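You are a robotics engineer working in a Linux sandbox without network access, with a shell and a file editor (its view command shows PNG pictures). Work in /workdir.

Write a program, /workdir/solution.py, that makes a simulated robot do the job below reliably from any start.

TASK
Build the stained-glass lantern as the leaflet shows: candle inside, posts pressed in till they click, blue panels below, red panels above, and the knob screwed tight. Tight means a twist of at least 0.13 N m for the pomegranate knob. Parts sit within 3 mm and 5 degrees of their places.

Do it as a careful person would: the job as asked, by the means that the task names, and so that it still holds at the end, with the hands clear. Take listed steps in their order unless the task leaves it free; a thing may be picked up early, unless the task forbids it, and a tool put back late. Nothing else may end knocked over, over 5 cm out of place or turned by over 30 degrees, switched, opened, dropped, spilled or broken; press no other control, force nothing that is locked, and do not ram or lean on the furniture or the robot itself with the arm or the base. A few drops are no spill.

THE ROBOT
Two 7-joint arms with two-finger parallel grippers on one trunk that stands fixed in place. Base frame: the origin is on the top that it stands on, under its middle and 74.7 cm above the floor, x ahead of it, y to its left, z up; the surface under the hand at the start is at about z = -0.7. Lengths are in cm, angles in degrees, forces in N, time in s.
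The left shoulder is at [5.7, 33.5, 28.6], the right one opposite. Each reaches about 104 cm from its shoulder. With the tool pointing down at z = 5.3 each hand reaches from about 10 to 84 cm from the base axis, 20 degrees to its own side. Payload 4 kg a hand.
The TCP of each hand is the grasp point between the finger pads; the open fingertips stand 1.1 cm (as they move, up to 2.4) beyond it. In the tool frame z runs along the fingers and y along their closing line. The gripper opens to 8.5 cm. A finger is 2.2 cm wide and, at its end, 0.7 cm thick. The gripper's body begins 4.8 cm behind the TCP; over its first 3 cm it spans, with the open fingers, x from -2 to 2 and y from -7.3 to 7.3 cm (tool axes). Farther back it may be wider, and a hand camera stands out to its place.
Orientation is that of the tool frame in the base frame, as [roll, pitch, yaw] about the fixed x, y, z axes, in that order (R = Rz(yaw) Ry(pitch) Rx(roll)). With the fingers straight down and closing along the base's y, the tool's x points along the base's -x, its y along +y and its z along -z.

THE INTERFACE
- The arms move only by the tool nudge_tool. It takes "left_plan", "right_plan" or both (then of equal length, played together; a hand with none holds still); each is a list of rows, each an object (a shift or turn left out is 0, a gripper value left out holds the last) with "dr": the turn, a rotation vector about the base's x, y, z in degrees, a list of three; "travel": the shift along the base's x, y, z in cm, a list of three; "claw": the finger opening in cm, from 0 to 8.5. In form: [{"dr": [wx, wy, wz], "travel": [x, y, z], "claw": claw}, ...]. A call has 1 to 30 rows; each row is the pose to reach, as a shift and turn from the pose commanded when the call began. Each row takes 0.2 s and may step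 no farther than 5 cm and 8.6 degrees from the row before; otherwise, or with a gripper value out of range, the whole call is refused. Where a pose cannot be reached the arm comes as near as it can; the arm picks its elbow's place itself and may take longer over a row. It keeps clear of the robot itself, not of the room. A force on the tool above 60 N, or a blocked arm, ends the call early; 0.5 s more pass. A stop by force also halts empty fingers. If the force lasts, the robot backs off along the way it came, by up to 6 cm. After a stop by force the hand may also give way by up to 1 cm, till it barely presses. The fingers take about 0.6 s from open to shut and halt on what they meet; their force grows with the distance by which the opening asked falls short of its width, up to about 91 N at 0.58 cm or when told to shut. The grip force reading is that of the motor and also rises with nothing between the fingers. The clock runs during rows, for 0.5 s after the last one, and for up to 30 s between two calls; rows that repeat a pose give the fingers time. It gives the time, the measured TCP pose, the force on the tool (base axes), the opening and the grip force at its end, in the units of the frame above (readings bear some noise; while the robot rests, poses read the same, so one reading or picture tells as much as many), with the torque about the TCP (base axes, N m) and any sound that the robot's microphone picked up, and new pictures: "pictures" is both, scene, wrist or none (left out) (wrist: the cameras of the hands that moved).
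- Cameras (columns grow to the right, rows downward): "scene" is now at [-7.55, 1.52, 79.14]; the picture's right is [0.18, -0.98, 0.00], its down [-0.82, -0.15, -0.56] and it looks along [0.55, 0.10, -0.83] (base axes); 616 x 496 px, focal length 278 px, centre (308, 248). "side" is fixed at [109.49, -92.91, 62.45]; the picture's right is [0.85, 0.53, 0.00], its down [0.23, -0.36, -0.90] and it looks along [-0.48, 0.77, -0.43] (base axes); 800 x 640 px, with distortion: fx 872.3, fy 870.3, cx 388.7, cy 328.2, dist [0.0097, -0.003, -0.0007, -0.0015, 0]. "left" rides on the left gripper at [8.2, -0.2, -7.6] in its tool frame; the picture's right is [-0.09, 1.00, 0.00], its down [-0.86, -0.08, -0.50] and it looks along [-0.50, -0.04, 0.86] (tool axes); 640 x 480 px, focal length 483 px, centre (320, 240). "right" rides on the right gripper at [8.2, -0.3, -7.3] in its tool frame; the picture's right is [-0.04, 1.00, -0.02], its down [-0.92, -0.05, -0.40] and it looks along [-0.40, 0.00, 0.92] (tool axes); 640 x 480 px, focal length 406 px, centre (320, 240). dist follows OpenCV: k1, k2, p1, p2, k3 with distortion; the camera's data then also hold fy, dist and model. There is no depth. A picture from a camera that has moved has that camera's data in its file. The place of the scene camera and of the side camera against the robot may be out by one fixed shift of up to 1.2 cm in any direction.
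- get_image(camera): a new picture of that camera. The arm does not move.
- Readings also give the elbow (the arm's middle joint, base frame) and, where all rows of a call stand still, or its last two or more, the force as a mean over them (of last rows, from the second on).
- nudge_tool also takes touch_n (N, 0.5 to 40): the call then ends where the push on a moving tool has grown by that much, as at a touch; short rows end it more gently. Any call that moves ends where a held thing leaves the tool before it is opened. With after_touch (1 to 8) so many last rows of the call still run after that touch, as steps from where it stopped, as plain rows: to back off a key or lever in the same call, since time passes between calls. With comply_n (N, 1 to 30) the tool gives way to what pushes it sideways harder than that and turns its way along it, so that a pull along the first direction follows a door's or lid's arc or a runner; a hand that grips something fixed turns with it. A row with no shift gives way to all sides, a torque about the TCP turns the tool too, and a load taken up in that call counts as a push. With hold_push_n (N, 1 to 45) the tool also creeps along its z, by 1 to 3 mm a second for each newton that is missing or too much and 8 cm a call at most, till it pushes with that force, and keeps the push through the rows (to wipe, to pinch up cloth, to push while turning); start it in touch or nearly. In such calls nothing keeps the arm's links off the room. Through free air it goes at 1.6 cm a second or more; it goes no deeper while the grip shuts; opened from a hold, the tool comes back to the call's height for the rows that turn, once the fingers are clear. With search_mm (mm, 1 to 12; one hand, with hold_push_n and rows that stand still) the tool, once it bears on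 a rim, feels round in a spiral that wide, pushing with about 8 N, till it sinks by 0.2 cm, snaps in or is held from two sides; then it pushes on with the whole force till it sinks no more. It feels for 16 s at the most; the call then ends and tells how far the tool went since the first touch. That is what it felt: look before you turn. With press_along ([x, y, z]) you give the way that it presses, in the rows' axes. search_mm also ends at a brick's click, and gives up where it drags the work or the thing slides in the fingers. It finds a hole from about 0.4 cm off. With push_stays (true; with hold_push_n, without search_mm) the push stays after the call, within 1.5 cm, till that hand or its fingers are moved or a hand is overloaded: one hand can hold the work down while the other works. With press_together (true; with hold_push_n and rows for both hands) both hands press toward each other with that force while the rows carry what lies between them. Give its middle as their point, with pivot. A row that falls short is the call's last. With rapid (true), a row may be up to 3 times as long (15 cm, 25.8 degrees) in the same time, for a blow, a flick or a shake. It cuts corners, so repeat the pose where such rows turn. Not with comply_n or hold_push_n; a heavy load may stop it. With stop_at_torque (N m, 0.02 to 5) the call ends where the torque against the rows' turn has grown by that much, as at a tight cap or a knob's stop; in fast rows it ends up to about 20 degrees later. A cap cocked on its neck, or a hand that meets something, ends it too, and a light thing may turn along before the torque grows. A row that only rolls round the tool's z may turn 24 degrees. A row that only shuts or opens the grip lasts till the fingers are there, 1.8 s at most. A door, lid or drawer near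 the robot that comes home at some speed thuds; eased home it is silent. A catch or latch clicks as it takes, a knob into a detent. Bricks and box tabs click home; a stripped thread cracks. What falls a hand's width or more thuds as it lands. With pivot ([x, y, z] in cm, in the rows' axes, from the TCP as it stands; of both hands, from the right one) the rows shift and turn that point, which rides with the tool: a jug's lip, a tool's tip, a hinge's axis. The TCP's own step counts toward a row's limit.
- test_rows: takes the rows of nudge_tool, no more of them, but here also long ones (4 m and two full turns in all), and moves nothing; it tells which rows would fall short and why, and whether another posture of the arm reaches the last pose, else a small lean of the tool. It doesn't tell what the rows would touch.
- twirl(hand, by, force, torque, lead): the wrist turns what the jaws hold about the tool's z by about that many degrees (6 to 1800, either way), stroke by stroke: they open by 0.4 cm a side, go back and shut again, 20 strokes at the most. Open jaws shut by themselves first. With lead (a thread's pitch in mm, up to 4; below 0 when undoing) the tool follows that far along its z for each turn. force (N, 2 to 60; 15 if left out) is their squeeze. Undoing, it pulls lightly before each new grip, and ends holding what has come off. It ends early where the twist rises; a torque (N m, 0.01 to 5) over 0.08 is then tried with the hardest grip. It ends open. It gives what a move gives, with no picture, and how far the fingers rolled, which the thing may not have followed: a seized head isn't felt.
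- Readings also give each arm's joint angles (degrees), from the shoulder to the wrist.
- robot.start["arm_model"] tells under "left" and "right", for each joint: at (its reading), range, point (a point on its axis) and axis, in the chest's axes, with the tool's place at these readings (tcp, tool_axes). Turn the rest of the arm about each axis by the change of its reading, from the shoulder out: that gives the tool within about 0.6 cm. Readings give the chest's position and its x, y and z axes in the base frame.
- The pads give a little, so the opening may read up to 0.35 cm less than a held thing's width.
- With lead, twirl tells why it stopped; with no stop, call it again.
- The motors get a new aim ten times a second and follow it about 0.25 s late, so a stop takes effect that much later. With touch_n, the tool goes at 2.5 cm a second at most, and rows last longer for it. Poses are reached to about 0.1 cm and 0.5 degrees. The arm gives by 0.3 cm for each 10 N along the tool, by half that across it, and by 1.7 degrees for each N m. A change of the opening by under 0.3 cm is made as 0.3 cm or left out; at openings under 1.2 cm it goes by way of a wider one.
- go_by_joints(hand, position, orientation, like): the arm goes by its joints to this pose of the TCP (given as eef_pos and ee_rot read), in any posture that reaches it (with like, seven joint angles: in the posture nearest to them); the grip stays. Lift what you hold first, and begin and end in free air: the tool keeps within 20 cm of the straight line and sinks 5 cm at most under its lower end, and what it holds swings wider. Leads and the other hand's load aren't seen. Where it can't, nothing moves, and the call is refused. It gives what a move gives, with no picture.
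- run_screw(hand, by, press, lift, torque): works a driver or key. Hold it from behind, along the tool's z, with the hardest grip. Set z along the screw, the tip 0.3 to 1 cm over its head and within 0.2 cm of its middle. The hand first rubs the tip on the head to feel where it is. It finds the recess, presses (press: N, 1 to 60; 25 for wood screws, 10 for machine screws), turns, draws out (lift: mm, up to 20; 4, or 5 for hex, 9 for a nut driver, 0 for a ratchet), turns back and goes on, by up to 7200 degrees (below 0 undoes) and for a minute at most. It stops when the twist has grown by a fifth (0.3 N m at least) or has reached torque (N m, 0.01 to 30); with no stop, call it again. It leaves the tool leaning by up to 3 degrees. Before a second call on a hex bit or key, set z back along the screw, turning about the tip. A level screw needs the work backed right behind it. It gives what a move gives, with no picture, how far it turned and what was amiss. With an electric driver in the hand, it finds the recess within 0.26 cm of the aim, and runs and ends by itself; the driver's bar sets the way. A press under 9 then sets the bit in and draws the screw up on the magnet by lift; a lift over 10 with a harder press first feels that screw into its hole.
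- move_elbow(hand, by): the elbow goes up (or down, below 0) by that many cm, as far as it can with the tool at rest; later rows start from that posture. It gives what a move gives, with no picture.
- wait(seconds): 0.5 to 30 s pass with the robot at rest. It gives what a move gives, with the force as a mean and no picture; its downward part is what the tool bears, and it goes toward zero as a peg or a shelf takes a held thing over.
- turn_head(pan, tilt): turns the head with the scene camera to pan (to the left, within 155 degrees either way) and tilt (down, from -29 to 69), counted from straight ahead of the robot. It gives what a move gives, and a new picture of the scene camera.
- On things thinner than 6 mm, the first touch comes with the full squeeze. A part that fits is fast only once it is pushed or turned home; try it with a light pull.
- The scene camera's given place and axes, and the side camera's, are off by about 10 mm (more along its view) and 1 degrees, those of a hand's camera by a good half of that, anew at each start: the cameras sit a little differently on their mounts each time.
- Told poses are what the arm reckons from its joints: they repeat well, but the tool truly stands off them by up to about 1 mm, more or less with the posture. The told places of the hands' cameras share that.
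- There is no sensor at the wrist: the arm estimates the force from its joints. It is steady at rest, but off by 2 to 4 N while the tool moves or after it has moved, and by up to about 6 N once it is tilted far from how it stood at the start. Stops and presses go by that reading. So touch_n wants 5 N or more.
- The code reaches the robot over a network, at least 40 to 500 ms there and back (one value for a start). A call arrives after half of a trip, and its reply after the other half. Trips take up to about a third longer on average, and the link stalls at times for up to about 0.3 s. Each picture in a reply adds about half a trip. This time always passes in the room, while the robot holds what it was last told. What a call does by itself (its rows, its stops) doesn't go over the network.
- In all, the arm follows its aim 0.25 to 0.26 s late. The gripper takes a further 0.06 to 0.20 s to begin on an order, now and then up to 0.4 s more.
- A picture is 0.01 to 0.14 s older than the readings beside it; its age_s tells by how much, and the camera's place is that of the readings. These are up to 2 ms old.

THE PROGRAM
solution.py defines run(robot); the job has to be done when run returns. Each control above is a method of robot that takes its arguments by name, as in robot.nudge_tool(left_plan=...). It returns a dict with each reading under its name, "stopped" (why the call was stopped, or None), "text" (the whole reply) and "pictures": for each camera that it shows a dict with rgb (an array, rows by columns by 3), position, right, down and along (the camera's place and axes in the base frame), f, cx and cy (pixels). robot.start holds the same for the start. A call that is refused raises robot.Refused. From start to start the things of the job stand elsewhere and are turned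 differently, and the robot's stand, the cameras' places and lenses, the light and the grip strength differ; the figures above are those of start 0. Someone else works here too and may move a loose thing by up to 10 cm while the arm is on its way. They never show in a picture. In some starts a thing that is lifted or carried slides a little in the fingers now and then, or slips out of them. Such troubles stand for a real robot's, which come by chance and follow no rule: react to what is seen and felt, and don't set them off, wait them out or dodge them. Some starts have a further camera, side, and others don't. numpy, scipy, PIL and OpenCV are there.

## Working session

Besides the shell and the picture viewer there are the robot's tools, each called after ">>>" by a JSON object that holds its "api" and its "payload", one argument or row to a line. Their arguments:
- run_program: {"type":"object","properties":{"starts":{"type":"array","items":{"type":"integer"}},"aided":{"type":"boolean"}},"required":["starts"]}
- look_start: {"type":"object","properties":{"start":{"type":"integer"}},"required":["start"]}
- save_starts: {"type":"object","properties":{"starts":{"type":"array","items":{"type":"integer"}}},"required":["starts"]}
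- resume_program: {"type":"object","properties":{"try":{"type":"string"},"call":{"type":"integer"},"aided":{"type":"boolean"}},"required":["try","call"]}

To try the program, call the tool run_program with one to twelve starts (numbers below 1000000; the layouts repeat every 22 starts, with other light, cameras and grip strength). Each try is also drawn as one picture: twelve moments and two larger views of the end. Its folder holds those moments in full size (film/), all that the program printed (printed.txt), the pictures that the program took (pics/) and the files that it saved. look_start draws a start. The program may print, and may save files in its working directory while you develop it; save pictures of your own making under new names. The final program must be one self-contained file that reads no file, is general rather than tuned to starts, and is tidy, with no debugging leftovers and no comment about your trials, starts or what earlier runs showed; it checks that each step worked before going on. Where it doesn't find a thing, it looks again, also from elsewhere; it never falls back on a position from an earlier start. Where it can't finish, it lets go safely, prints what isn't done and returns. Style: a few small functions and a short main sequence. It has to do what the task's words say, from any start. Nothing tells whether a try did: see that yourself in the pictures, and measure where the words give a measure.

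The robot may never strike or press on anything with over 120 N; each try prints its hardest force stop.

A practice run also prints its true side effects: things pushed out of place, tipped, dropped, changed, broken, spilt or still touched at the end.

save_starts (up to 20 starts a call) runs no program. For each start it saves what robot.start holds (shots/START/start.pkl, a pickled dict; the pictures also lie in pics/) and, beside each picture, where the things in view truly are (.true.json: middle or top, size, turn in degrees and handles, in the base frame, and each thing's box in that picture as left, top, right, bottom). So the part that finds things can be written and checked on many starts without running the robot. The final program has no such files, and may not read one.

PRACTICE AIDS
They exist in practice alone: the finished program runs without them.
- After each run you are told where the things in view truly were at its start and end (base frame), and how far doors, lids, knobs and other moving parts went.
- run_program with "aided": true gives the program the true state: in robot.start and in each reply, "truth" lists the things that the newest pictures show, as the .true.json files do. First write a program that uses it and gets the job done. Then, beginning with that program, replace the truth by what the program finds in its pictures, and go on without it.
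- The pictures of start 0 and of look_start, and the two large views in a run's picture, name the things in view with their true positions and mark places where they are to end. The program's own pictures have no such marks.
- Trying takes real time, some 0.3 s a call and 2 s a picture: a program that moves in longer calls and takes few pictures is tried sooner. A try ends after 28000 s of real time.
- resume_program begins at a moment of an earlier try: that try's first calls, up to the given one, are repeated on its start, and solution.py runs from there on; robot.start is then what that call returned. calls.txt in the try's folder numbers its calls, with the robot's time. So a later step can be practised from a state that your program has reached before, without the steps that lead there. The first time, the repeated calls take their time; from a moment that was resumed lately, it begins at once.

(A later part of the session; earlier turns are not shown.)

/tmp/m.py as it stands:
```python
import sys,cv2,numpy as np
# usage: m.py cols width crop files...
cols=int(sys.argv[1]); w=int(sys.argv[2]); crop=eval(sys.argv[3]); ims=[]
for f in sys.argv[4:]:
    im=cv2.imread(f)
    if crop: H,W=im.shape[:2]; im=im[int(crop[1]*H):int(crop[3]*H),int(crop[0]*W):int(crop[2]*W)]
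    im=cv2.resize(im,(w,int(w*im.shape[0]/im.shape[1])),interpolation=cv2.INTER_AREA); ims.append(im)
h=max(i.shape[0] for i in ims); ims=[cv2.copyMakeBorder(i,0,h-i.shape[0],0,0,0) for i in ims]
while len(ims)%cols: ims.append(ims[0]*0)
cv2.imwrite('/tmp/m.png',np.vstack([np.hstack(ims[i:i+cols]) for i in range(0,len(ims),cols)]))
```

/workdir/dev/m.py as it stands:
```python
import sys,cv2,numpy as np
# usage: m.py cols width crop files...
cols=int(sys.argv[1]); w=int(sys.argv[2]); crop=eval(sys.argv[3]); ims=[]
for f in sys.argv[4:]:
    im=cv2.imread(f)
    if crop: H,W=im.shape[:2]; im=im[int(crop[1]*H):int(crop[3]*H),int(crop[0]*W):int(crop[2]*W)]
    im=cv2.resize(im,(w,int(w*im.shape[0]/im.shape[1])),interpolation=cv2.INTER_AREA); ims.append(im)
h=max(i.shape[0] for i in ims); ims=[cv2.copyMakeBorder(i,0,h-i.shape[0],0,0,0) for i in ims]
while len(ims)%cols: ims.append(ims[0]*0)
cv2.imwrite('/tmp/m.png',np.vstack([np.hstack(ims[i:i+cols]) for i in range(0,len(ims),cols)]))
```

```bash
cd /workdir; awk '$1>=296 && $1<=462' runs/030_start111/log.txt | cut -c1-260 | sed -E 's/review \[[0-9, ]+\]/review/' | grep -v "^[0-9 ]*    [lr]  {} " | head -90; ls runs/030_start111 | grep -E "^o3[0-9][0-9]"
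```

```text
300  904   fit check_seat 0.67 d[-0.02  0.02 -0.  ] r[ 0.   0.1 -0.2] 
300  904 ADVANCE rail [-16   2  16  88   0  91  42] [ -3  30 -36  94  19  62  78]
304  910   fit inspect 0.80 d[ 0.12 -0.05 -0.02] r[ 0.  -0.2 -0.1] [0.8 0.8 0.8]
304  910   plan right rail SEAT grasp [0.82 0.00 2.03] y180.0 t0.0 open 3.2 from [44.25 -34.69 0.84] y-130.7 t0.0 to [52.05 -20.28 9.79] y-153.9 t0.0
306  915     r  {'touch_n': 7} [43.65, -35.31, 2.84] F [0.4, 0.0, 2.1] M 0.04 w 3.2 0.0 
313  925   TROUBLE in sight the rail sits askew in the hand
313  925   fit sight 0.20 d[-0.01 -0.    0.25] r[ 0. -0. -0.] [0.17 0.17 0.16]
315  932     r  {'touch_n': 6} [43.74, -35.33, 2.87] F [0.7, -1.3, 2.3] M 0.06 w 1.16 73.1 stopped in row 15: touch
315  932    left [ 0.04 -0.01 -0.01] of 2.0
317  934   TROUBLE in carry_out the rail sits askew in the hand
317  934   TROUBLE in advance the rail sits askew in the hand
317  934 PRINT Looking again: the rail sits askew in the hand
334  964     r go_by_joints {'hand': 'right', 'position': [34.0, -50.0, 40.0], 'orientation': [180.0, 0.0, 10.000000000000002], 'like': [-32, 1, 0, 89, 0, 90, 42]} [34.01, -49.98, 40.01] F [0.1, -1.1, 0.7] M -0.07 w 8.52 0.0 
358 1053   review missing {} base [49.84 -15.72 -0.49] y26.0 t0.0 [('rail', '[41.52 -37.98 0.84] y49.4 t0.0')]
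358 1053 ADVANCE rail [-16   2  16  88   0  91  42] [ 15 -16 -52 106  14  72 -65]
362 1081     r go_by_joints {'hand': 'right', 'position': [34.0, -50.0, 40.0], 'orientation': [180.0, 0.0, 10.000000000000002], 'like': [-32, 1, 0, 89, 0, 90, 42]} [34.02, -49.98, 39.95] F [-0.6, 0.2, 1.5] M -0.13 w 8.52 0.1 
366 1088   fit inspect 0.83 d[-0.01  0.07 -0.05] r[ 0.  -0.2 -0.1] [0.83 0.83 0.83]
366 1088   plan right rail SEAT grasp [0.50 0.00 2.10] y180.0 t10.0 open 3.2 from [41.46 -37.95 0.84] y-130.7 t0.0 to [52.06 -20.28 9.79] y-154.0 t0.0
368 1093     r  {'touch_n': 7} [41.17, -38.32, 2.94] F [-0.9, -0.4, 2.2] M -0.01 w 3.16 0.1 
375 1105   fit sight 0.54 d[ 0.01 -0.    0.24] r[-0.  0. -0.] [0.36 0.34 0.31]
375 1105   fit sight 0.65 d[-0.02  0.01  0.  ] r[ 0. -0.  0.] [0.65 0.65 0.65]
377 1118     r  {'touch_n': 6} [51.67, -20.43, 11.9] F [-1.1, -1.1, 2.1] M -0.03 w 1.16 72.3 stopped in row 30: touch
377 1118    left [ 0.02  0.04 -0.01] of 8.7
383 1127   fit check_seat 0.66 d[-0.04 -0.04  0.01] r[0.2 0.6 0.1] 
383 1127 ADVANCE rail [-16   2  16  88   0  91  42] [ 18  36 -10  78   6  77  -3]
383 1127   TROUBLE in advance no rail is found where a hand can take it
383 1127 PRINT Looking again: no rail is found where a hand can take it
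423 1293   review missing {'rail': 1} base [49.87 -15.73 -0.49] y26.0 t0.0 []
451 1466   review missing {} base [49.85 -15.73 -0.49] y26.1 t0.0 [('rail', '[36.42 -34.81 0.89] y87.1 t0.2')
451 1466 ADVANCE rail [ 43   7 -31  94  30  74 -76] [21  1 54 89 -1 90 43]
455 1490     r go_by_joints {'hand': 'right', 'position': [34.0, -50.0, 40.0], 'orientation': [180.0, 0.0, 10.000000000000002], 'like': [-32, 1, 0, 89, 0, 90, 42]} [34.0, -50.05, 39.95] F [-0.4, -0.2, 2.8] M -0.04 w 8.52 0.1 
460 1499   fit inspect 0.83 d[ 0.03 -0.07 -0.03] r[-0.1 -0.1  0.1] [0.83 0.83 0.83]
460 1500   plan right rail SEAT HANDOVER grasp [-3.21 2.10 0.00] y-170.0 t90.0 open 3.2 from [34.52 -58.58 0.10] y92.2 t90.0 to [47.62 -11.18 9.79] y-153.9 t0.0
462 1504     r  {'touch_n': 7} [34.73, -61.75, 2.12] F [0.3, -2.0, 2.1] M 0.0 w 3.16 0.1 
o300_check_seat.jpg
o302_inspect.jpg
o304_inspect.jpg
o313_sight.jpg
o364_inspect.jpg
o366_inspect.jpg
o373_sight.jpg
o375_sight.jpg
o381_check_seat.jpg
o383_check_seat.jpg
```

```bash
cd /workdir; R=runs/030_start111; python dev/m.py 2 900 None $R/o313_sight.jpg $R/o375_sight.jpg $R/o304_inspect.jpg $R/o366_inspect.jpg
```

```text
(no output)
```

View /tmp/m.png

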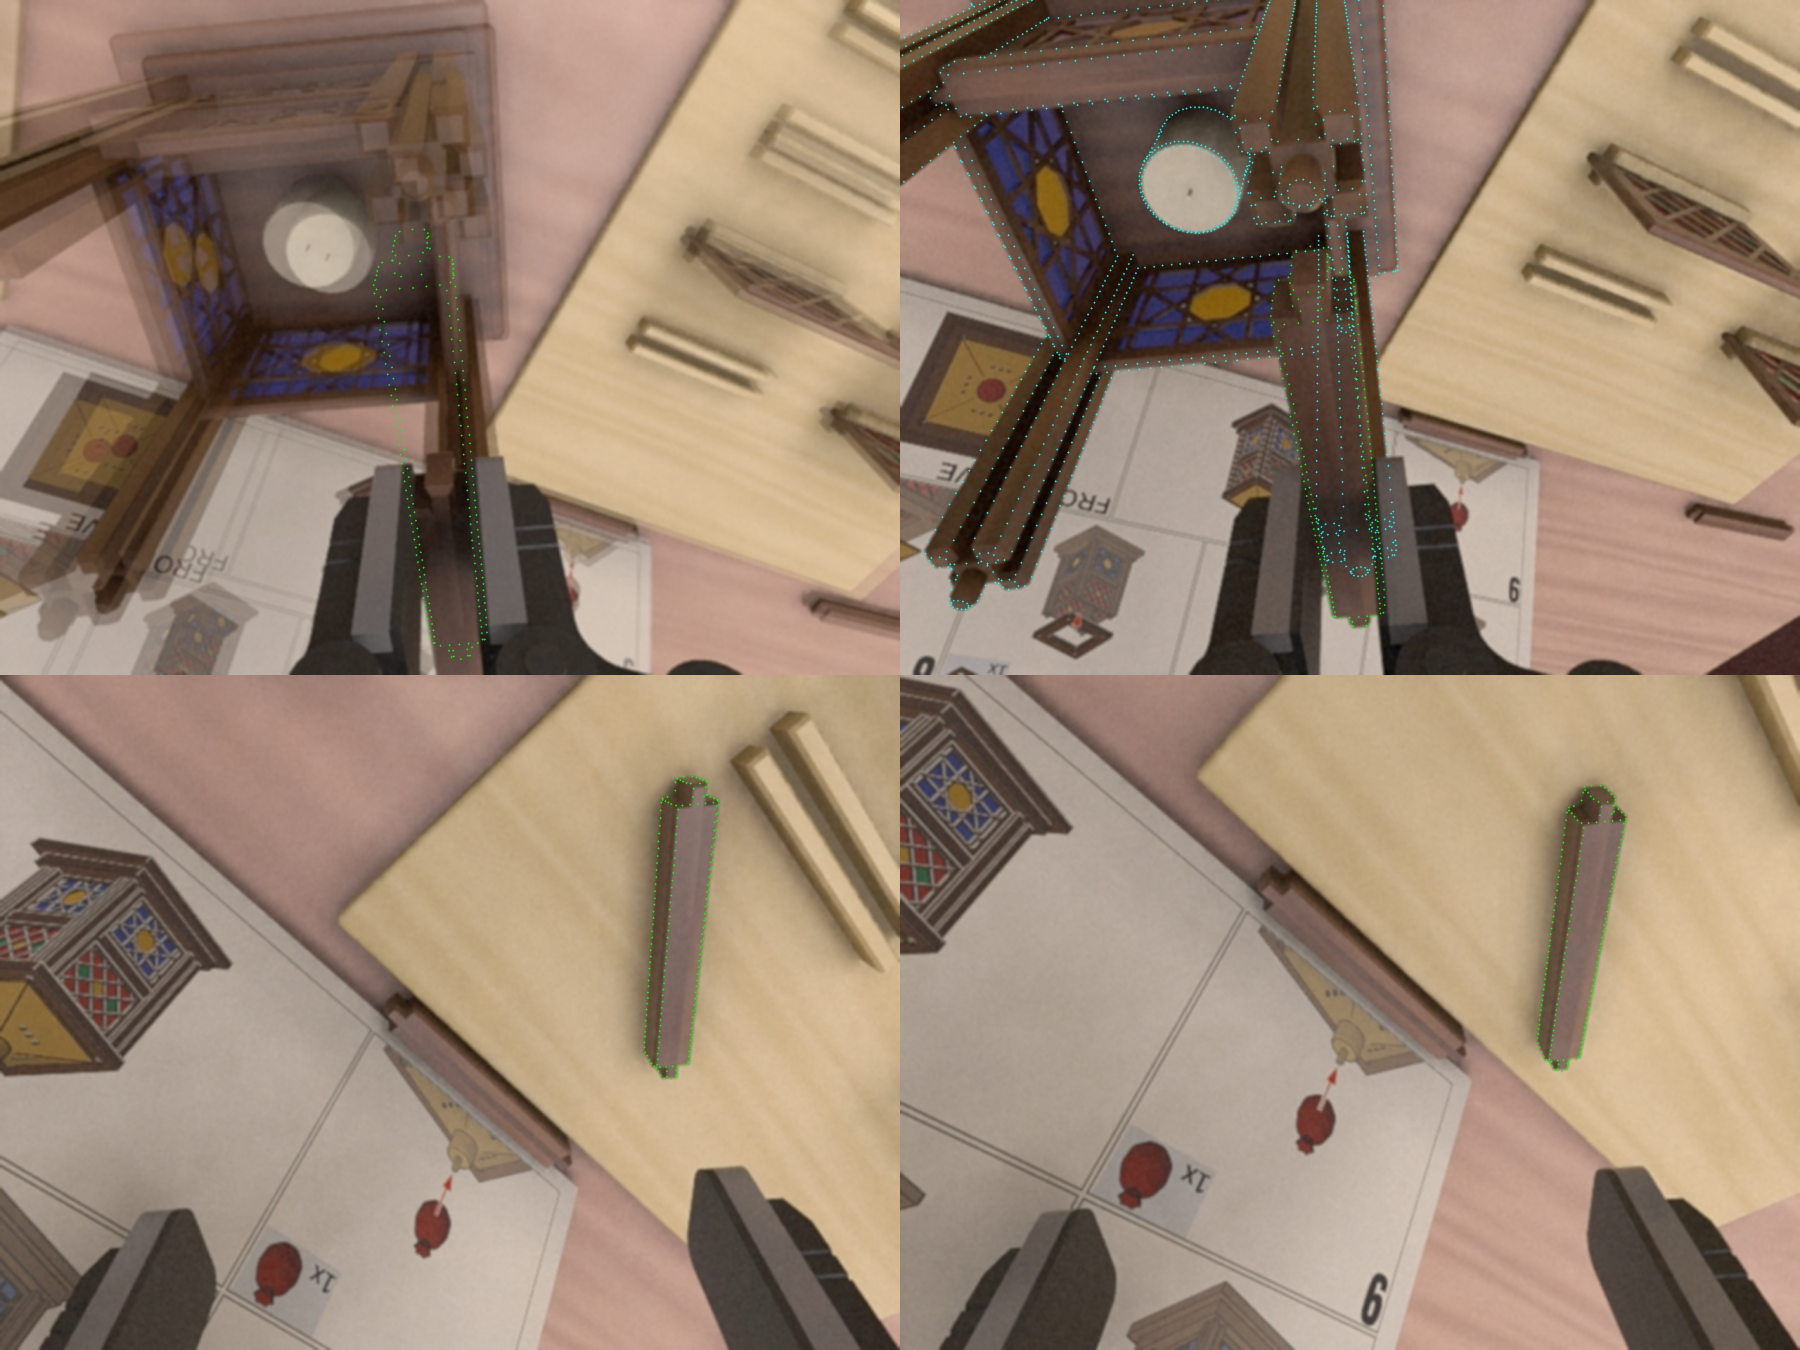

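```bash
cd /workdir; R=runs/030_start116; awk '$1>=70 && $1<=290' $R/log.txt | cut -c1-200 | sed -E 's/review \[[0-9, ]+\]/review/' | grep -E "fit|stock|plan|TROU" | head -40; ls $R | grep -E "^o(0|1|2[0-6])"; python dev/m.py 3 640 None $(ls $R/o*_inspect.jpg | head -9)
```

```text
 73  362 stock 21 5 base [57.01 -11.04 -0.77] y80.0 t0.0 size 1.000
 81  398   TROUBLE in inspect the candle is not where it was
 81  398   fit inspect 0.54 d[ 0.03 -0.   -0.  ] r[-0.   0.  -1.7] [0.54 0.53 0.53]
 81  398   TROUBLE in advance the candle is not where it was
129  523   TROUBLE in inspect the candle is not where it was
129  523   fit inspect 0.57 d[ 0.  0. -0.] r[-0.  -0.   0.7] [0.57 0.57 0.57]
129  523   TROUBLE in advance the candle is not where it was
176  656   TROUBLE in inspect the candle is not where it was
176  656   fit inspect 0.59 d[0.01 0.02 0.  ] r[-0.  -0.   0.5] [0.59 0.59 0.59]
176  656   TROUBLE in advance the candle is not where it was
223  783   TROUBLE in inspect the candle is not where it was
223  783   fit inspect 0.61 d[ 0.    0.01 -0.  ] r[-0.   0.   0.4] [0.61 0.61 0.61]
223  783   TROUBLE in advance the candle is not where it was
267  904   fit inspect 0.54 d[ 0.03  0.   -0.03] r[-0.  0.  4.] [0.53 0.53 0.53]
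267  905   plan left candle SEAT grasp [0.31 0.00 4.94] y180.0 t10.0 open 5.4 from [47.63 32.21 -0.05] y99.3 t0.0 to [56.93 -11.08 0.50] y140.0 t0.0
276  922   fit sight 0.62 d[-0.05  0.    0.22] r[-0. -0. -0.] [0.52 0.41 0.38]
276  922   fit sight 0.66 d[-0.01  0.03 -0.  ] r[-0. -0. -0.] [0.66 0.66 0.66]
284  935   fit check_seat 0.74 d[-0.02 -0.02  0.01] r[ 0.2 -0.5 -0. ] 
288  943   fit inspect 0.80 d[ 0.03  0.01 -0.03] r[ 0.1  0.  -0.5] [0.8 0.8 0.8]
288  943   plan left post SEAT grasp [0.93 0.00 15.30] y180.0 t30.0 open 3.9 from [51.65 29.46 -0.05] y86.6 t0.0 to [60.89 -16.79 0.78] y169.9 t0.0
o079_inspect.jpg
o081_inspect.jpg
o127_inspect.jpg
o129_inspect.jpg
o174_inspect.jpg
o176_inspect.jpg
o221_inspect.jpg
o223_inspect.jpg
o265_inspect.jpg
o267_inspect.jpg
```

View /tmp/m.png

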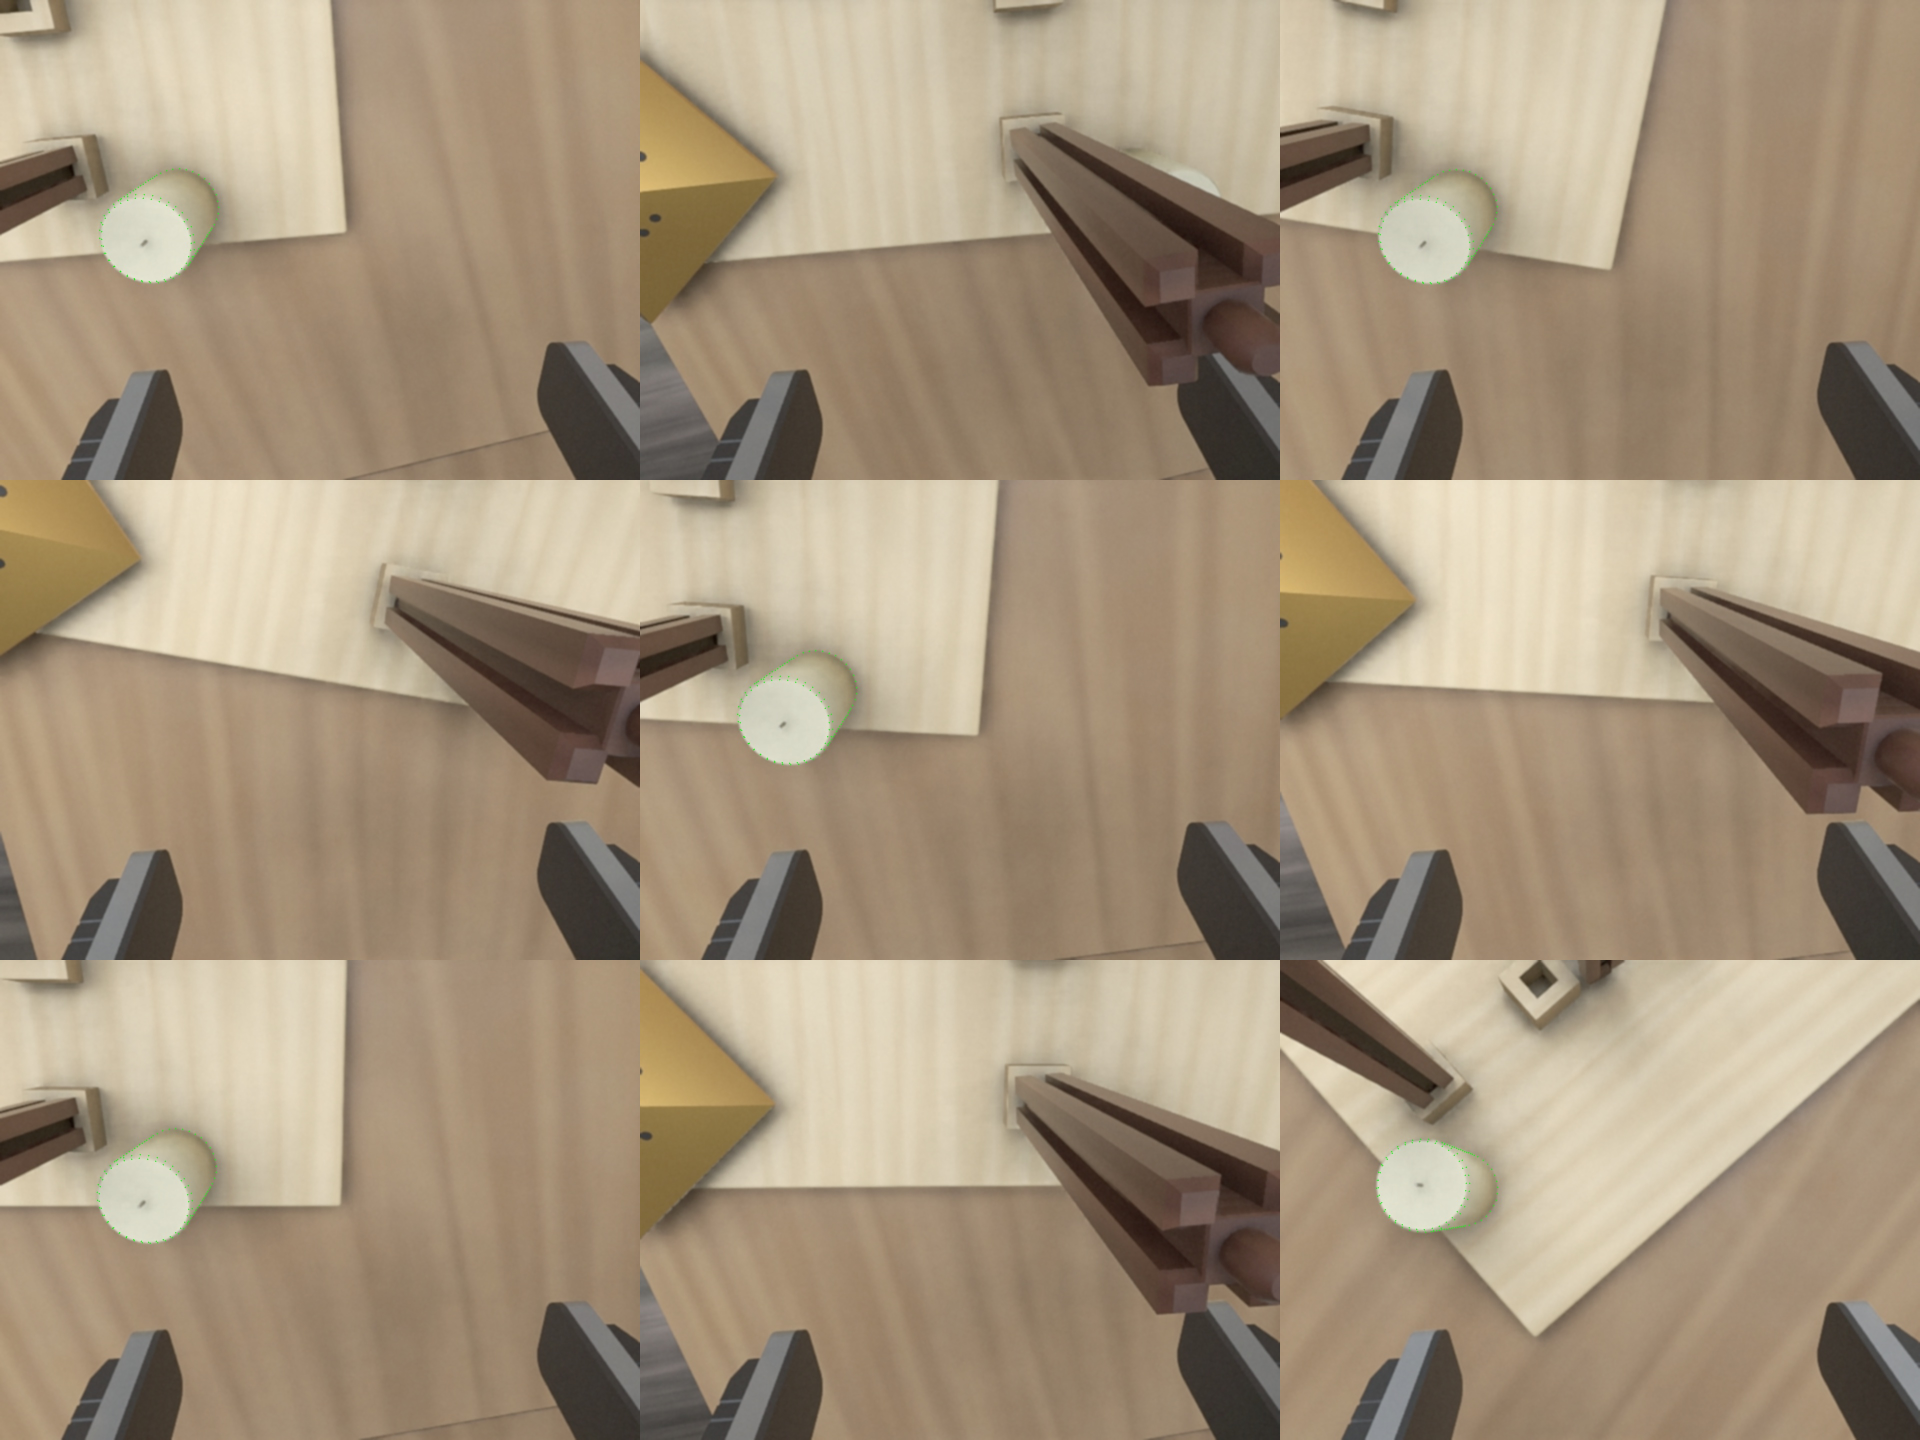

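```bash
cd /workdir; R=runs/030_start116; awk '$1>=654 && $1<=672' $R/log.txt | cut -c1-330 | sed -E 's/review \[[0-9, ]+\]/review/'; awk '$1>=499 && $1<=512' $R/log.txt | cut -c1-330 ; sed -n '660,670p' $R/calls.txt | cut -c1-200; ls $R | grep -vE "^[ovs][0-9]"; ls $R/film; ls $R | grep -E "^[ov]6[5-9]" | tr '\n' ' '
```

```text
657 1820     r go_by_joints {'hand': 'right', 'position': [34.0, -50.0, 40.0], 'orientation': [180.0, 0.0, 10.000000000000002], 'like': [-32, 1, 0, 89, 0, 90, 42]} [33.98, -49.99, 39.98] F [1.8, 2.6, 0.0] M -0.16 w 8.51 0.1 
661 1827   fit inspect 0.81 d[-0.01  0.13  0.03] r[-0.   0.  -0.2] [0.81 0.81 0.81]
661 1828   plan right red panel SEAT grasp [0.00 0.00 3.96] y180.0 t0.0 open 2.5 from [69.84 -43.73 3.25] y90.8 t0.0 to [57.86 -6.22 13.07] y170.0 t0.0
663 1833     r  {'touch_n': 7} [69.9, -43.75, 7.16] F [-0.3, 2.8, -0.4] M 0.02 w 2.48 0.1 
664 1835     r  {} [69.91, -43.75, 7.19] F [-0.4, 2.9, -0.1] M 0.03 w 0.49 47.7 
666 1841     r  {} [64.47, -26.9, 26.37] F [0.4, 1.0, -0.6] M 0.1 w 0.0 41.3 heard: thud / stopped in row 10: the held thing left the tool; the commanded pose is now the measured one
667 1842     r  {} [64.47, -26.9, 26.36] F [-1.6, 1.4, -0.3] M 0.04 w 2.48 0.1 heard: thud, thud
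668 1844   TROUBLE in carry_out a part slipped from the right hand
668 1844   TROUBLE in advance a part slipped from the right hand
668 1844 PRINT Looking again: a part slipped from the right hand
499 1426   fit check_seat 0.70 d[ 0.    0.03 -0.02] r[-0.1  0.   0.1] 
499 1426 ADVANCE rail [-8  1 24 88 -1 90 42] [  8  40 -30  76  20  69  40]
503 1433   fit inspect 0.85 d[0.03 0.05 0.03] r[ 0.  -0.4  0. ] [0.85 0.85 0.85]
503 1433   plan right rail SEAT grasp [0.00 0.00 2.02] y180.0 t0.0 open 3.1 from [42.86 -39.64 0.52] y-97.7 t0.0 to [57.83 -6.24 9.21] y169.9 t0.0
505 1438     r  {'touch_n': 7} [42.89, -39.57, 2.55] F [-0.8, 1.6, 0.9] M 0.08 w 3.17 0.2 
506 1439     r  {} [42.89, -39.56, 2.55] F [-0.8, 1.6, 0.9] M 0.07 w 1.12 51.1 
508 1443     r  {} [48.83, -26.43, 21.6] F [-0.7, 1.3, -0.6] M 0.01 w 0.0 41.0 heard: thud / stopped in row 10: the held thing left the tool; the commanded pose is now the measured one
509 1444     r  {} [48.82, -26.44, 21.59] F [-0.7, 3.3, -1.4] M 0.03 w 3.07 0.0 
510 1446   TROUBLE in carry_out a part slipped from the right hand
510 1446   TROUBLE in advance a part slipped from the right hand
510 1446 PRINT Looking again: a part slipped from the right hand
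660 1440.3 s nudge_tool
661 1440.5 s get_image
662 1444.7 s nudge_tool
663 1447.8 s nudge_tool
664 1449.3 s nudge_tool
665 1451.0 s nudge_tool
666 1453.7 s nudge_tool
667 1455.2 s nudge_tool
668 1457.1 s nudge_tool
669 1461.2 s nudge_tool
670 1461.4 s get_image
calls.txt
film
film.png
log.txt
pics
printed.txt
solution.py
00_0s.png
01_67s.png
02_102s.png
03_210s.png
04_354s.png
05_601s.png
06_830s.png
07_1141s.png
08_1413s.png
09_1737s.png
10_2033s.png
11_2445s.png
o651_check_seat.jpg o653_check_seat.jpg o659_inspect.jpg o661_inspect.jpg v651.jpg v651.pkl v653.jpg v653.pkl v659.jpg v659.pkl v661.jpg v661.pkl v670.jpg v670.pkl v672.jpg v672.pkl v674.jpg v674.pkl v676.jpg v676.pkl v678.jpg v678.pkl v680.jpg v680.pkl v687.jpg v687.pkl v689.jpg v689.pkl v691.jpg v691.pkl v693.jpg v693.pkl v695.jpg v695.pkl v697.jpg v697.pkl v699.jpg v699.pkl 
```

```bash
cd /workdir; R=runs/030_start116; python dev/m.py 2 900 None $R/film/00_0s.png $R/film/08_1413s.png $R/film/09_1737s.png $R/film/11_2445s.png; cat $R/printed.txt | tail -5; grep -h -E "left the tool" runs/0*/log.txt | cut -c1-150
```

```text
Looking again: the right arm could not get to [15. -4. 23.]
Looking again: the right arm could not get to [15. -4. 23.]
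Looking again: the right arm could not get to [15. -4. 23.]
Not done: red panel, frame, roof, knob
calls 1059 wall 3248
199  528     r  {} [54.42, -29.55, 25.74] F [0.3, 0.0, 0.9] w 0.0 43.2 stopped in row 4: the held thing left the tool; the commanded pose is now the m
265  855     r  {} [62.53, -20.13, 10.08] F [3.2, 0.6, -3.0] w 0.0 58.2 stopped in row 5: the held thing left the tool; the commanded pose is now the 
239  496     r  {} [46.65, -17.94, 10.63] F [0.0, -0.5, 0.0] w 0.0 42.7 stopped in row 5: the held thing left the tool; the commanded pose is now the 
457 1114     r  {} [35.55, -37.59, 9.51] F [2.6, 0.9, 0.4] w 0.0 28.4 heard: thud / stopped in row 17: the held thing left the tool; the commanded pos
481 1190     r  {} [35.82, -38.29, 3.47] F [-1.3, 1.0, 8.9] w 2.04 1.8 stopped in row 2: the held thing left the tool; the commanded pose is now the m
 30   68     r  {} [44.84, -5.63, 3.13] F [-0.5, 0.4, 0.0] w 0.0 34.4 stopped in row 4: the held thing left the tool; the commanded pose is now the me
 64  134     r  {} [46.13, -5.48, 1.38] F [-1.5, 0.7, 1.4] w 6.45 0.3 stopped in row 2: the held thing left the tool; the commanded pose is now the me
 66  138     r  {} [46.15, -5.51, 3.39] F [-0.9, -0.7, -2.8] w 0.0 30.9 stopped in row 4: the held thing left the tool; the commanded pose is now the 
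270  631     r  {} [52.61, -26.53, 24.08] F [0.5, -0.2, 1.0] w 0.0 25.4 stopped in row 4: the held thing left the tool; the commanded pose is now the 
198  522     r  {} [50.6, -41.57, 11.43] F [0.3, 0.1, -2.9] w 0.0 33.3 stopped in row 5: the held thing left the tool; the commanded pose is now the m
535 1263     r  {} [55.69, -29.83, 10.92] F [-1.0, 0.5, -0.9] w 0.0 32.9 stopped in row 5: the held thing left the tool; the commanded pose is now the
518 1286     l  {} [65.94, 7.27, 21.35] F [-0.6, -0.1, -0.7] M 0.06 w 0.0 26.6 stopped in row 6: the held thing left the tool; the commanded pose is n
289  941     r  {} [63.5, -33.13, 9.56] F [-1.3, -0.5, -0.1] M 0.06 w 0.0 66.5 stopped in row 5: the held thing left the tool; the commanded pose is n
464 1373     r  {} [71.75, -31.24, 16.15] F [-0.4, -0.7, 0.0] M 0.13 w 0.0 66.4 stopped in row 4: the held thing left the tool; the commanded pose is 
518 1546     r  {} [55.15, -21.39, 9.59] F [-0.1, 0.8, 0.3] M 0.12 w 0.0 66.0 stopped in row 5: the held thing left the tool; the commanded pose is no
196  804     r  {} [56.15, -19.77, 28.62] F [0.9, 0.0, -1.0] M 0.12 w 0.0 41.8 heard: thud / stopped in row 12: the held thing left the tool; the comm
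523 1669     r  {} [49.77, -8.33, 27.15] F [0.6, -0.6, -0.5] M -0.3 w 0.0 76.3 heard: thud / stopped in row 13: the held thing left the tool; the comm
617 1944     l  {} [52.59, 30.51, 5.63] F [0.1, 1.3, 0.8] M -0.08 w 0.0 76.1 stopped in row 5: the held thing left the tool; the commanded pose is now
858 2309     l  {} [46.84, -0.9, 30.08] F [-0.7, 0.9, 0.2] M -0.1 w 0.0 37.2 heard: thud / stopped in row 13: the held thing left the tool; the comman
508 1443     r  {} [48.83, -26.43, 21.6] F [-0.7, 1.3, -0.6] M 0.01 w 0.0 41.0 heard: thud / stopped in row 10: the held thing left the tool; the comm
666 1841     r  {} [64.47, -26.9, 26.37] F [0.4, 1.0, -0.6] M 0.1 w 0.0 41.3 heard: thud / stopped in row 10: the held thing left the tool; the comman
210  702     r  {} [47.08, 3.93, 27.57] F [-0.5, 0.4, -0.5] M -0.13 w 0.0 25.8 heard: thud / stopped in row 16: the held thing left the tool; the comm
```

View /tmp/m.png

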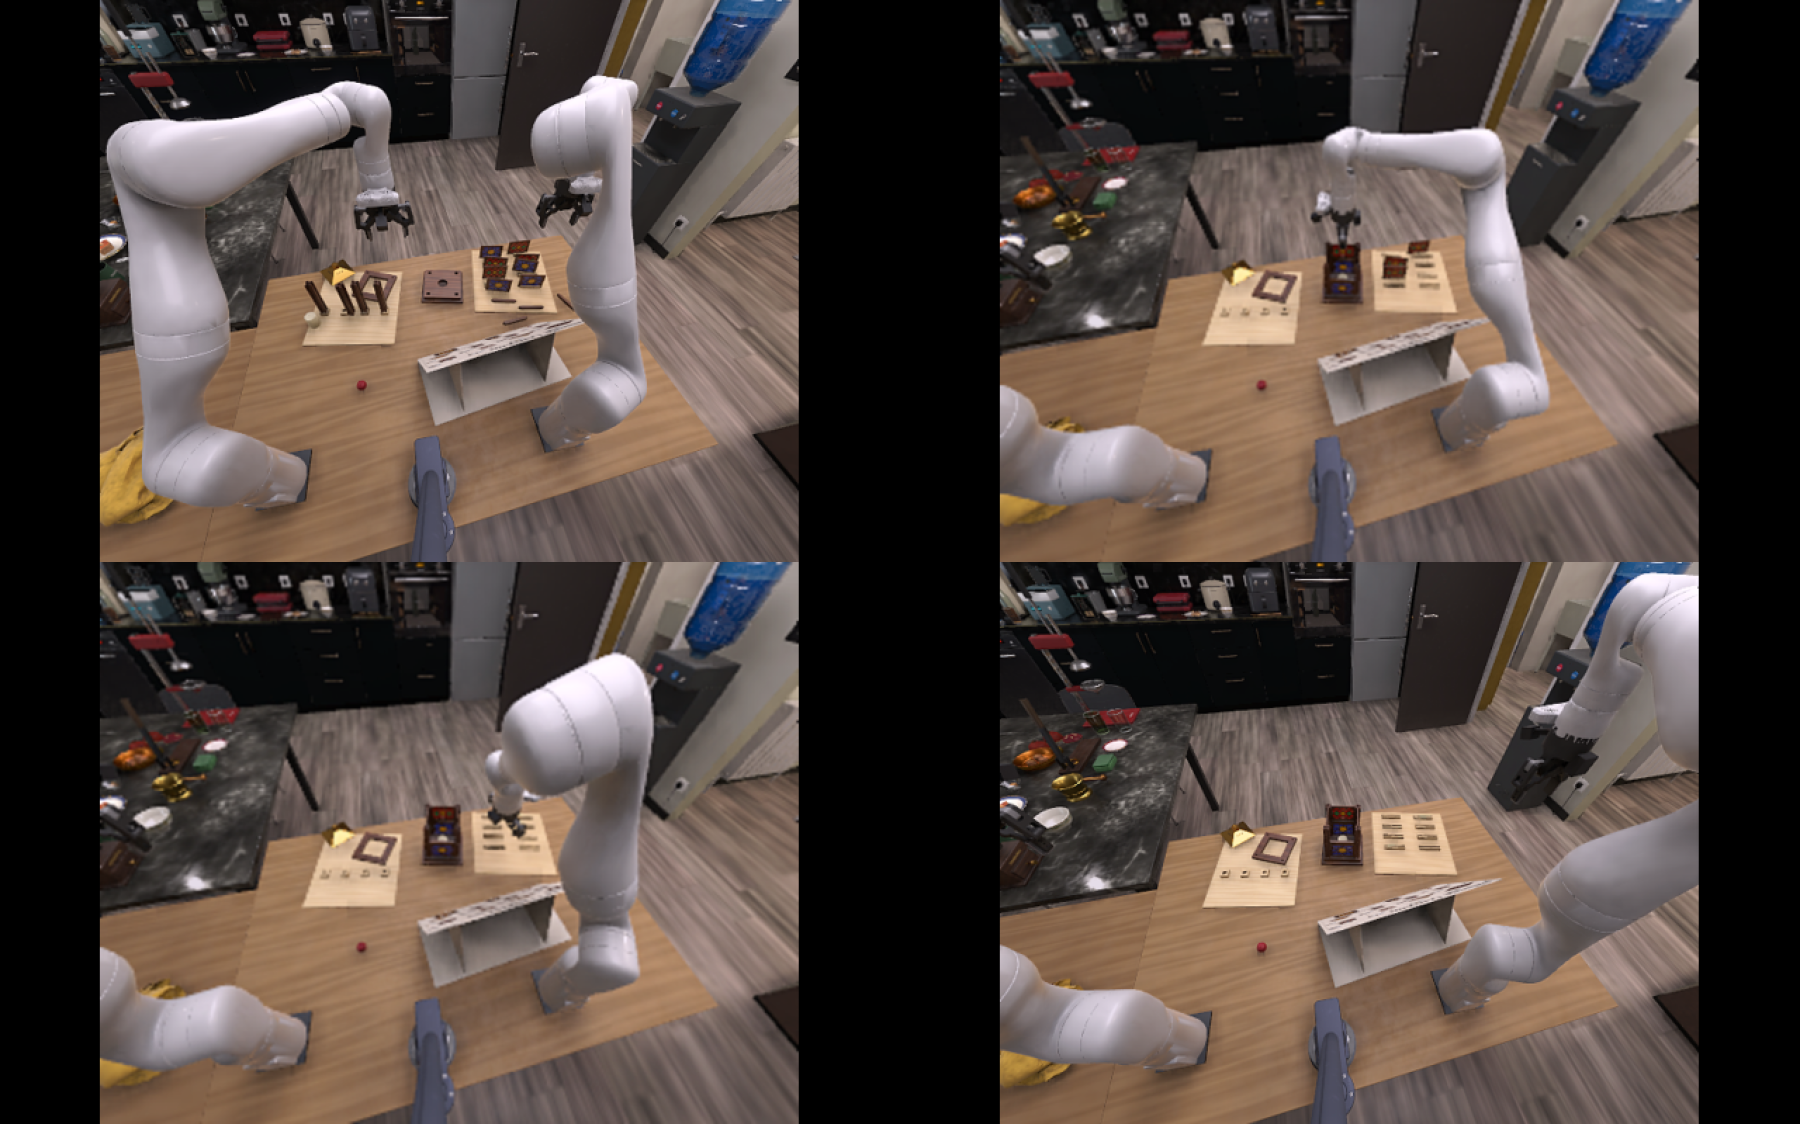

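```bash
cd /workdir; R=runs/030_start118; grep -E "plan |TROUBLE in adv|review" $R/log.txt | sed -E 's/review \[[0-9, ]+\]/review/' | cut -c1-220 | sed -n 6,34p; python dev/m.py 3 640 None $(ls $R/v2[12]*.jpg | head -6)
```

```text
181  631   plan left post SEAT grasp [0.00 0.00 15.61] y180.0 t0.0 open 3.9 from [43.89 31.19 0.03] y-171.8 t0.0 to [37.30 13.42 0.89] y174.1 t0.0
205  689   plan right blue panel SEAT grasp [0.00 0.00 4.53] y180.0 t0.0 open 2.5 from [63.47 -25.74 3.42] y-86.0 t0.0 to [42.20 12.85 5.55] y174.2 t0.0
212  705   TROUBLE in advance a part slipped from the right hand
254  852   review missing {} base [41.55 7.87 -0.70] y84.6 t0.0 [('blue panel', '[47.40 -2.59 0.72] y3.7 t68.6')]
259  881   plan right blue panel SEAT grasp [0.00 0.00 4.53] y180.0 t0.0 open 2.5 from [47.25 -26.88 3.42] y-86.0 t0.0 to [42.02 12.90 5.55] y174.6 t0.0
281  945   plan right blue panel SEAT grasp [0.00 0.00 4.53] y180.0 t0.0 open 2.5 from [52.66 -26.52 3.42] y-86.0 t0.0 to [46.62 7.41 5.55] y-95.4 t0.0
303 1002   plan right blue panel SEAT grasp [0.00 0.00 4.53] y180.0 t0.0 open 2.5 from [56.01 -25.91 3.42] y-92.9 t0.0 to [36.56 8.36 5.55] y-95.3 t0.0
321 1054   TROUBLE in advance no blue panel is found where a hand can take it
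362 1192   review missing {} base [41.56 7.96 -0.70] y84.6 t0.0 [('blue panel', '[47.45 -2.56 0.60] y4.3 t70.8')]
362 1192   TROUBLE in advance no blue panel is found where a hand can take it
403 1335   review missing {} base [41.56 7.95 -0.70] y84.6 t0.0 [('blue panel', '[47.47 -2.56 0.65] y4.5 t71.0')]
407 1361   plan right red panel RELAY grasp [0.00 0.00 4.02] y180.0 t0.0 open 2.5 from [44.15 -13.62 3.42] y-74.1 t0.0 to [58.00 -36.00 2.68] y180.0 t0.0
415 1384   TROUBLE in advance no blue panel is found where a hand can take it
456 1542   review missing {} base [41.57 7.95 -0.70] y84.6 t0.0 [('red panel', '[58.30 -34.88 0.24] y174.0 t78.8'), ('blue panel', '[47.45 -2.55 0.64] y4.5 t70.4')]
456 1542   TROUBLE in advance no blue panel is found where a hand can take it
497 1691   review missing {} base [41.56 7.93 -0.70] y84.6 t0.0 [('blue panel', '[47.43 -2.60 0.49] y4.1 t72.8')]
497 1692   TROUBLE in advance no blue panel is found where a hand can take it
543 1846   review missing {} base [41.56 7.98 -0.70] y84.7 t0.0 [('blue panel', '[47.47 -2.54 0.67] y4.7 t71.5')]
543 1846   TROUBLE in advance no blue panel is found where a hand can take it
584 2005   review missing {} base [41.57 7.96 -0.70] y84.6 t0.0 [('blue panel', '[47.45 -2.55 0.70] y4.3 t69.7')]
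584 2005   TROUBLE in advance no blue panel is found where a hand can take it
625 2164   review missing {} base [41.56 7.96 -0.70] y84.6 t0.0 [('blue panel', '[47.45 -2.55 0.61] y4.5 t71.1')]
625 2164   TROUBLE in advance no blue panel is found where a hand can take it
666 2317   review missing {} base [41.57 7.91 -0.70] y84.6 t0.0 [('blue panel', '[47.44 -2.62 0.49] y4.2 t72.9')]
666 2317   TROUBLE in advance no blue panel is found where a hand can take it
707 2475   review missing {} base [41.58 7.90 -0.70] y84.6 t0.0 [('blue panel', '[47.45 -2.63 0.54] y4.4 t72.4')]
707 2476   TROUBLE in advance no blue panel is found where a hand can take it
748 2629   review missing {} base [41.57 7.94 -0.70] y84.6 t0.0 [('blue panel', '[47.46 -2.57 0.59] y4.4 t71.8')]
748 2629   TROUBLE in advance no blue panel is found where a hand can take it
```

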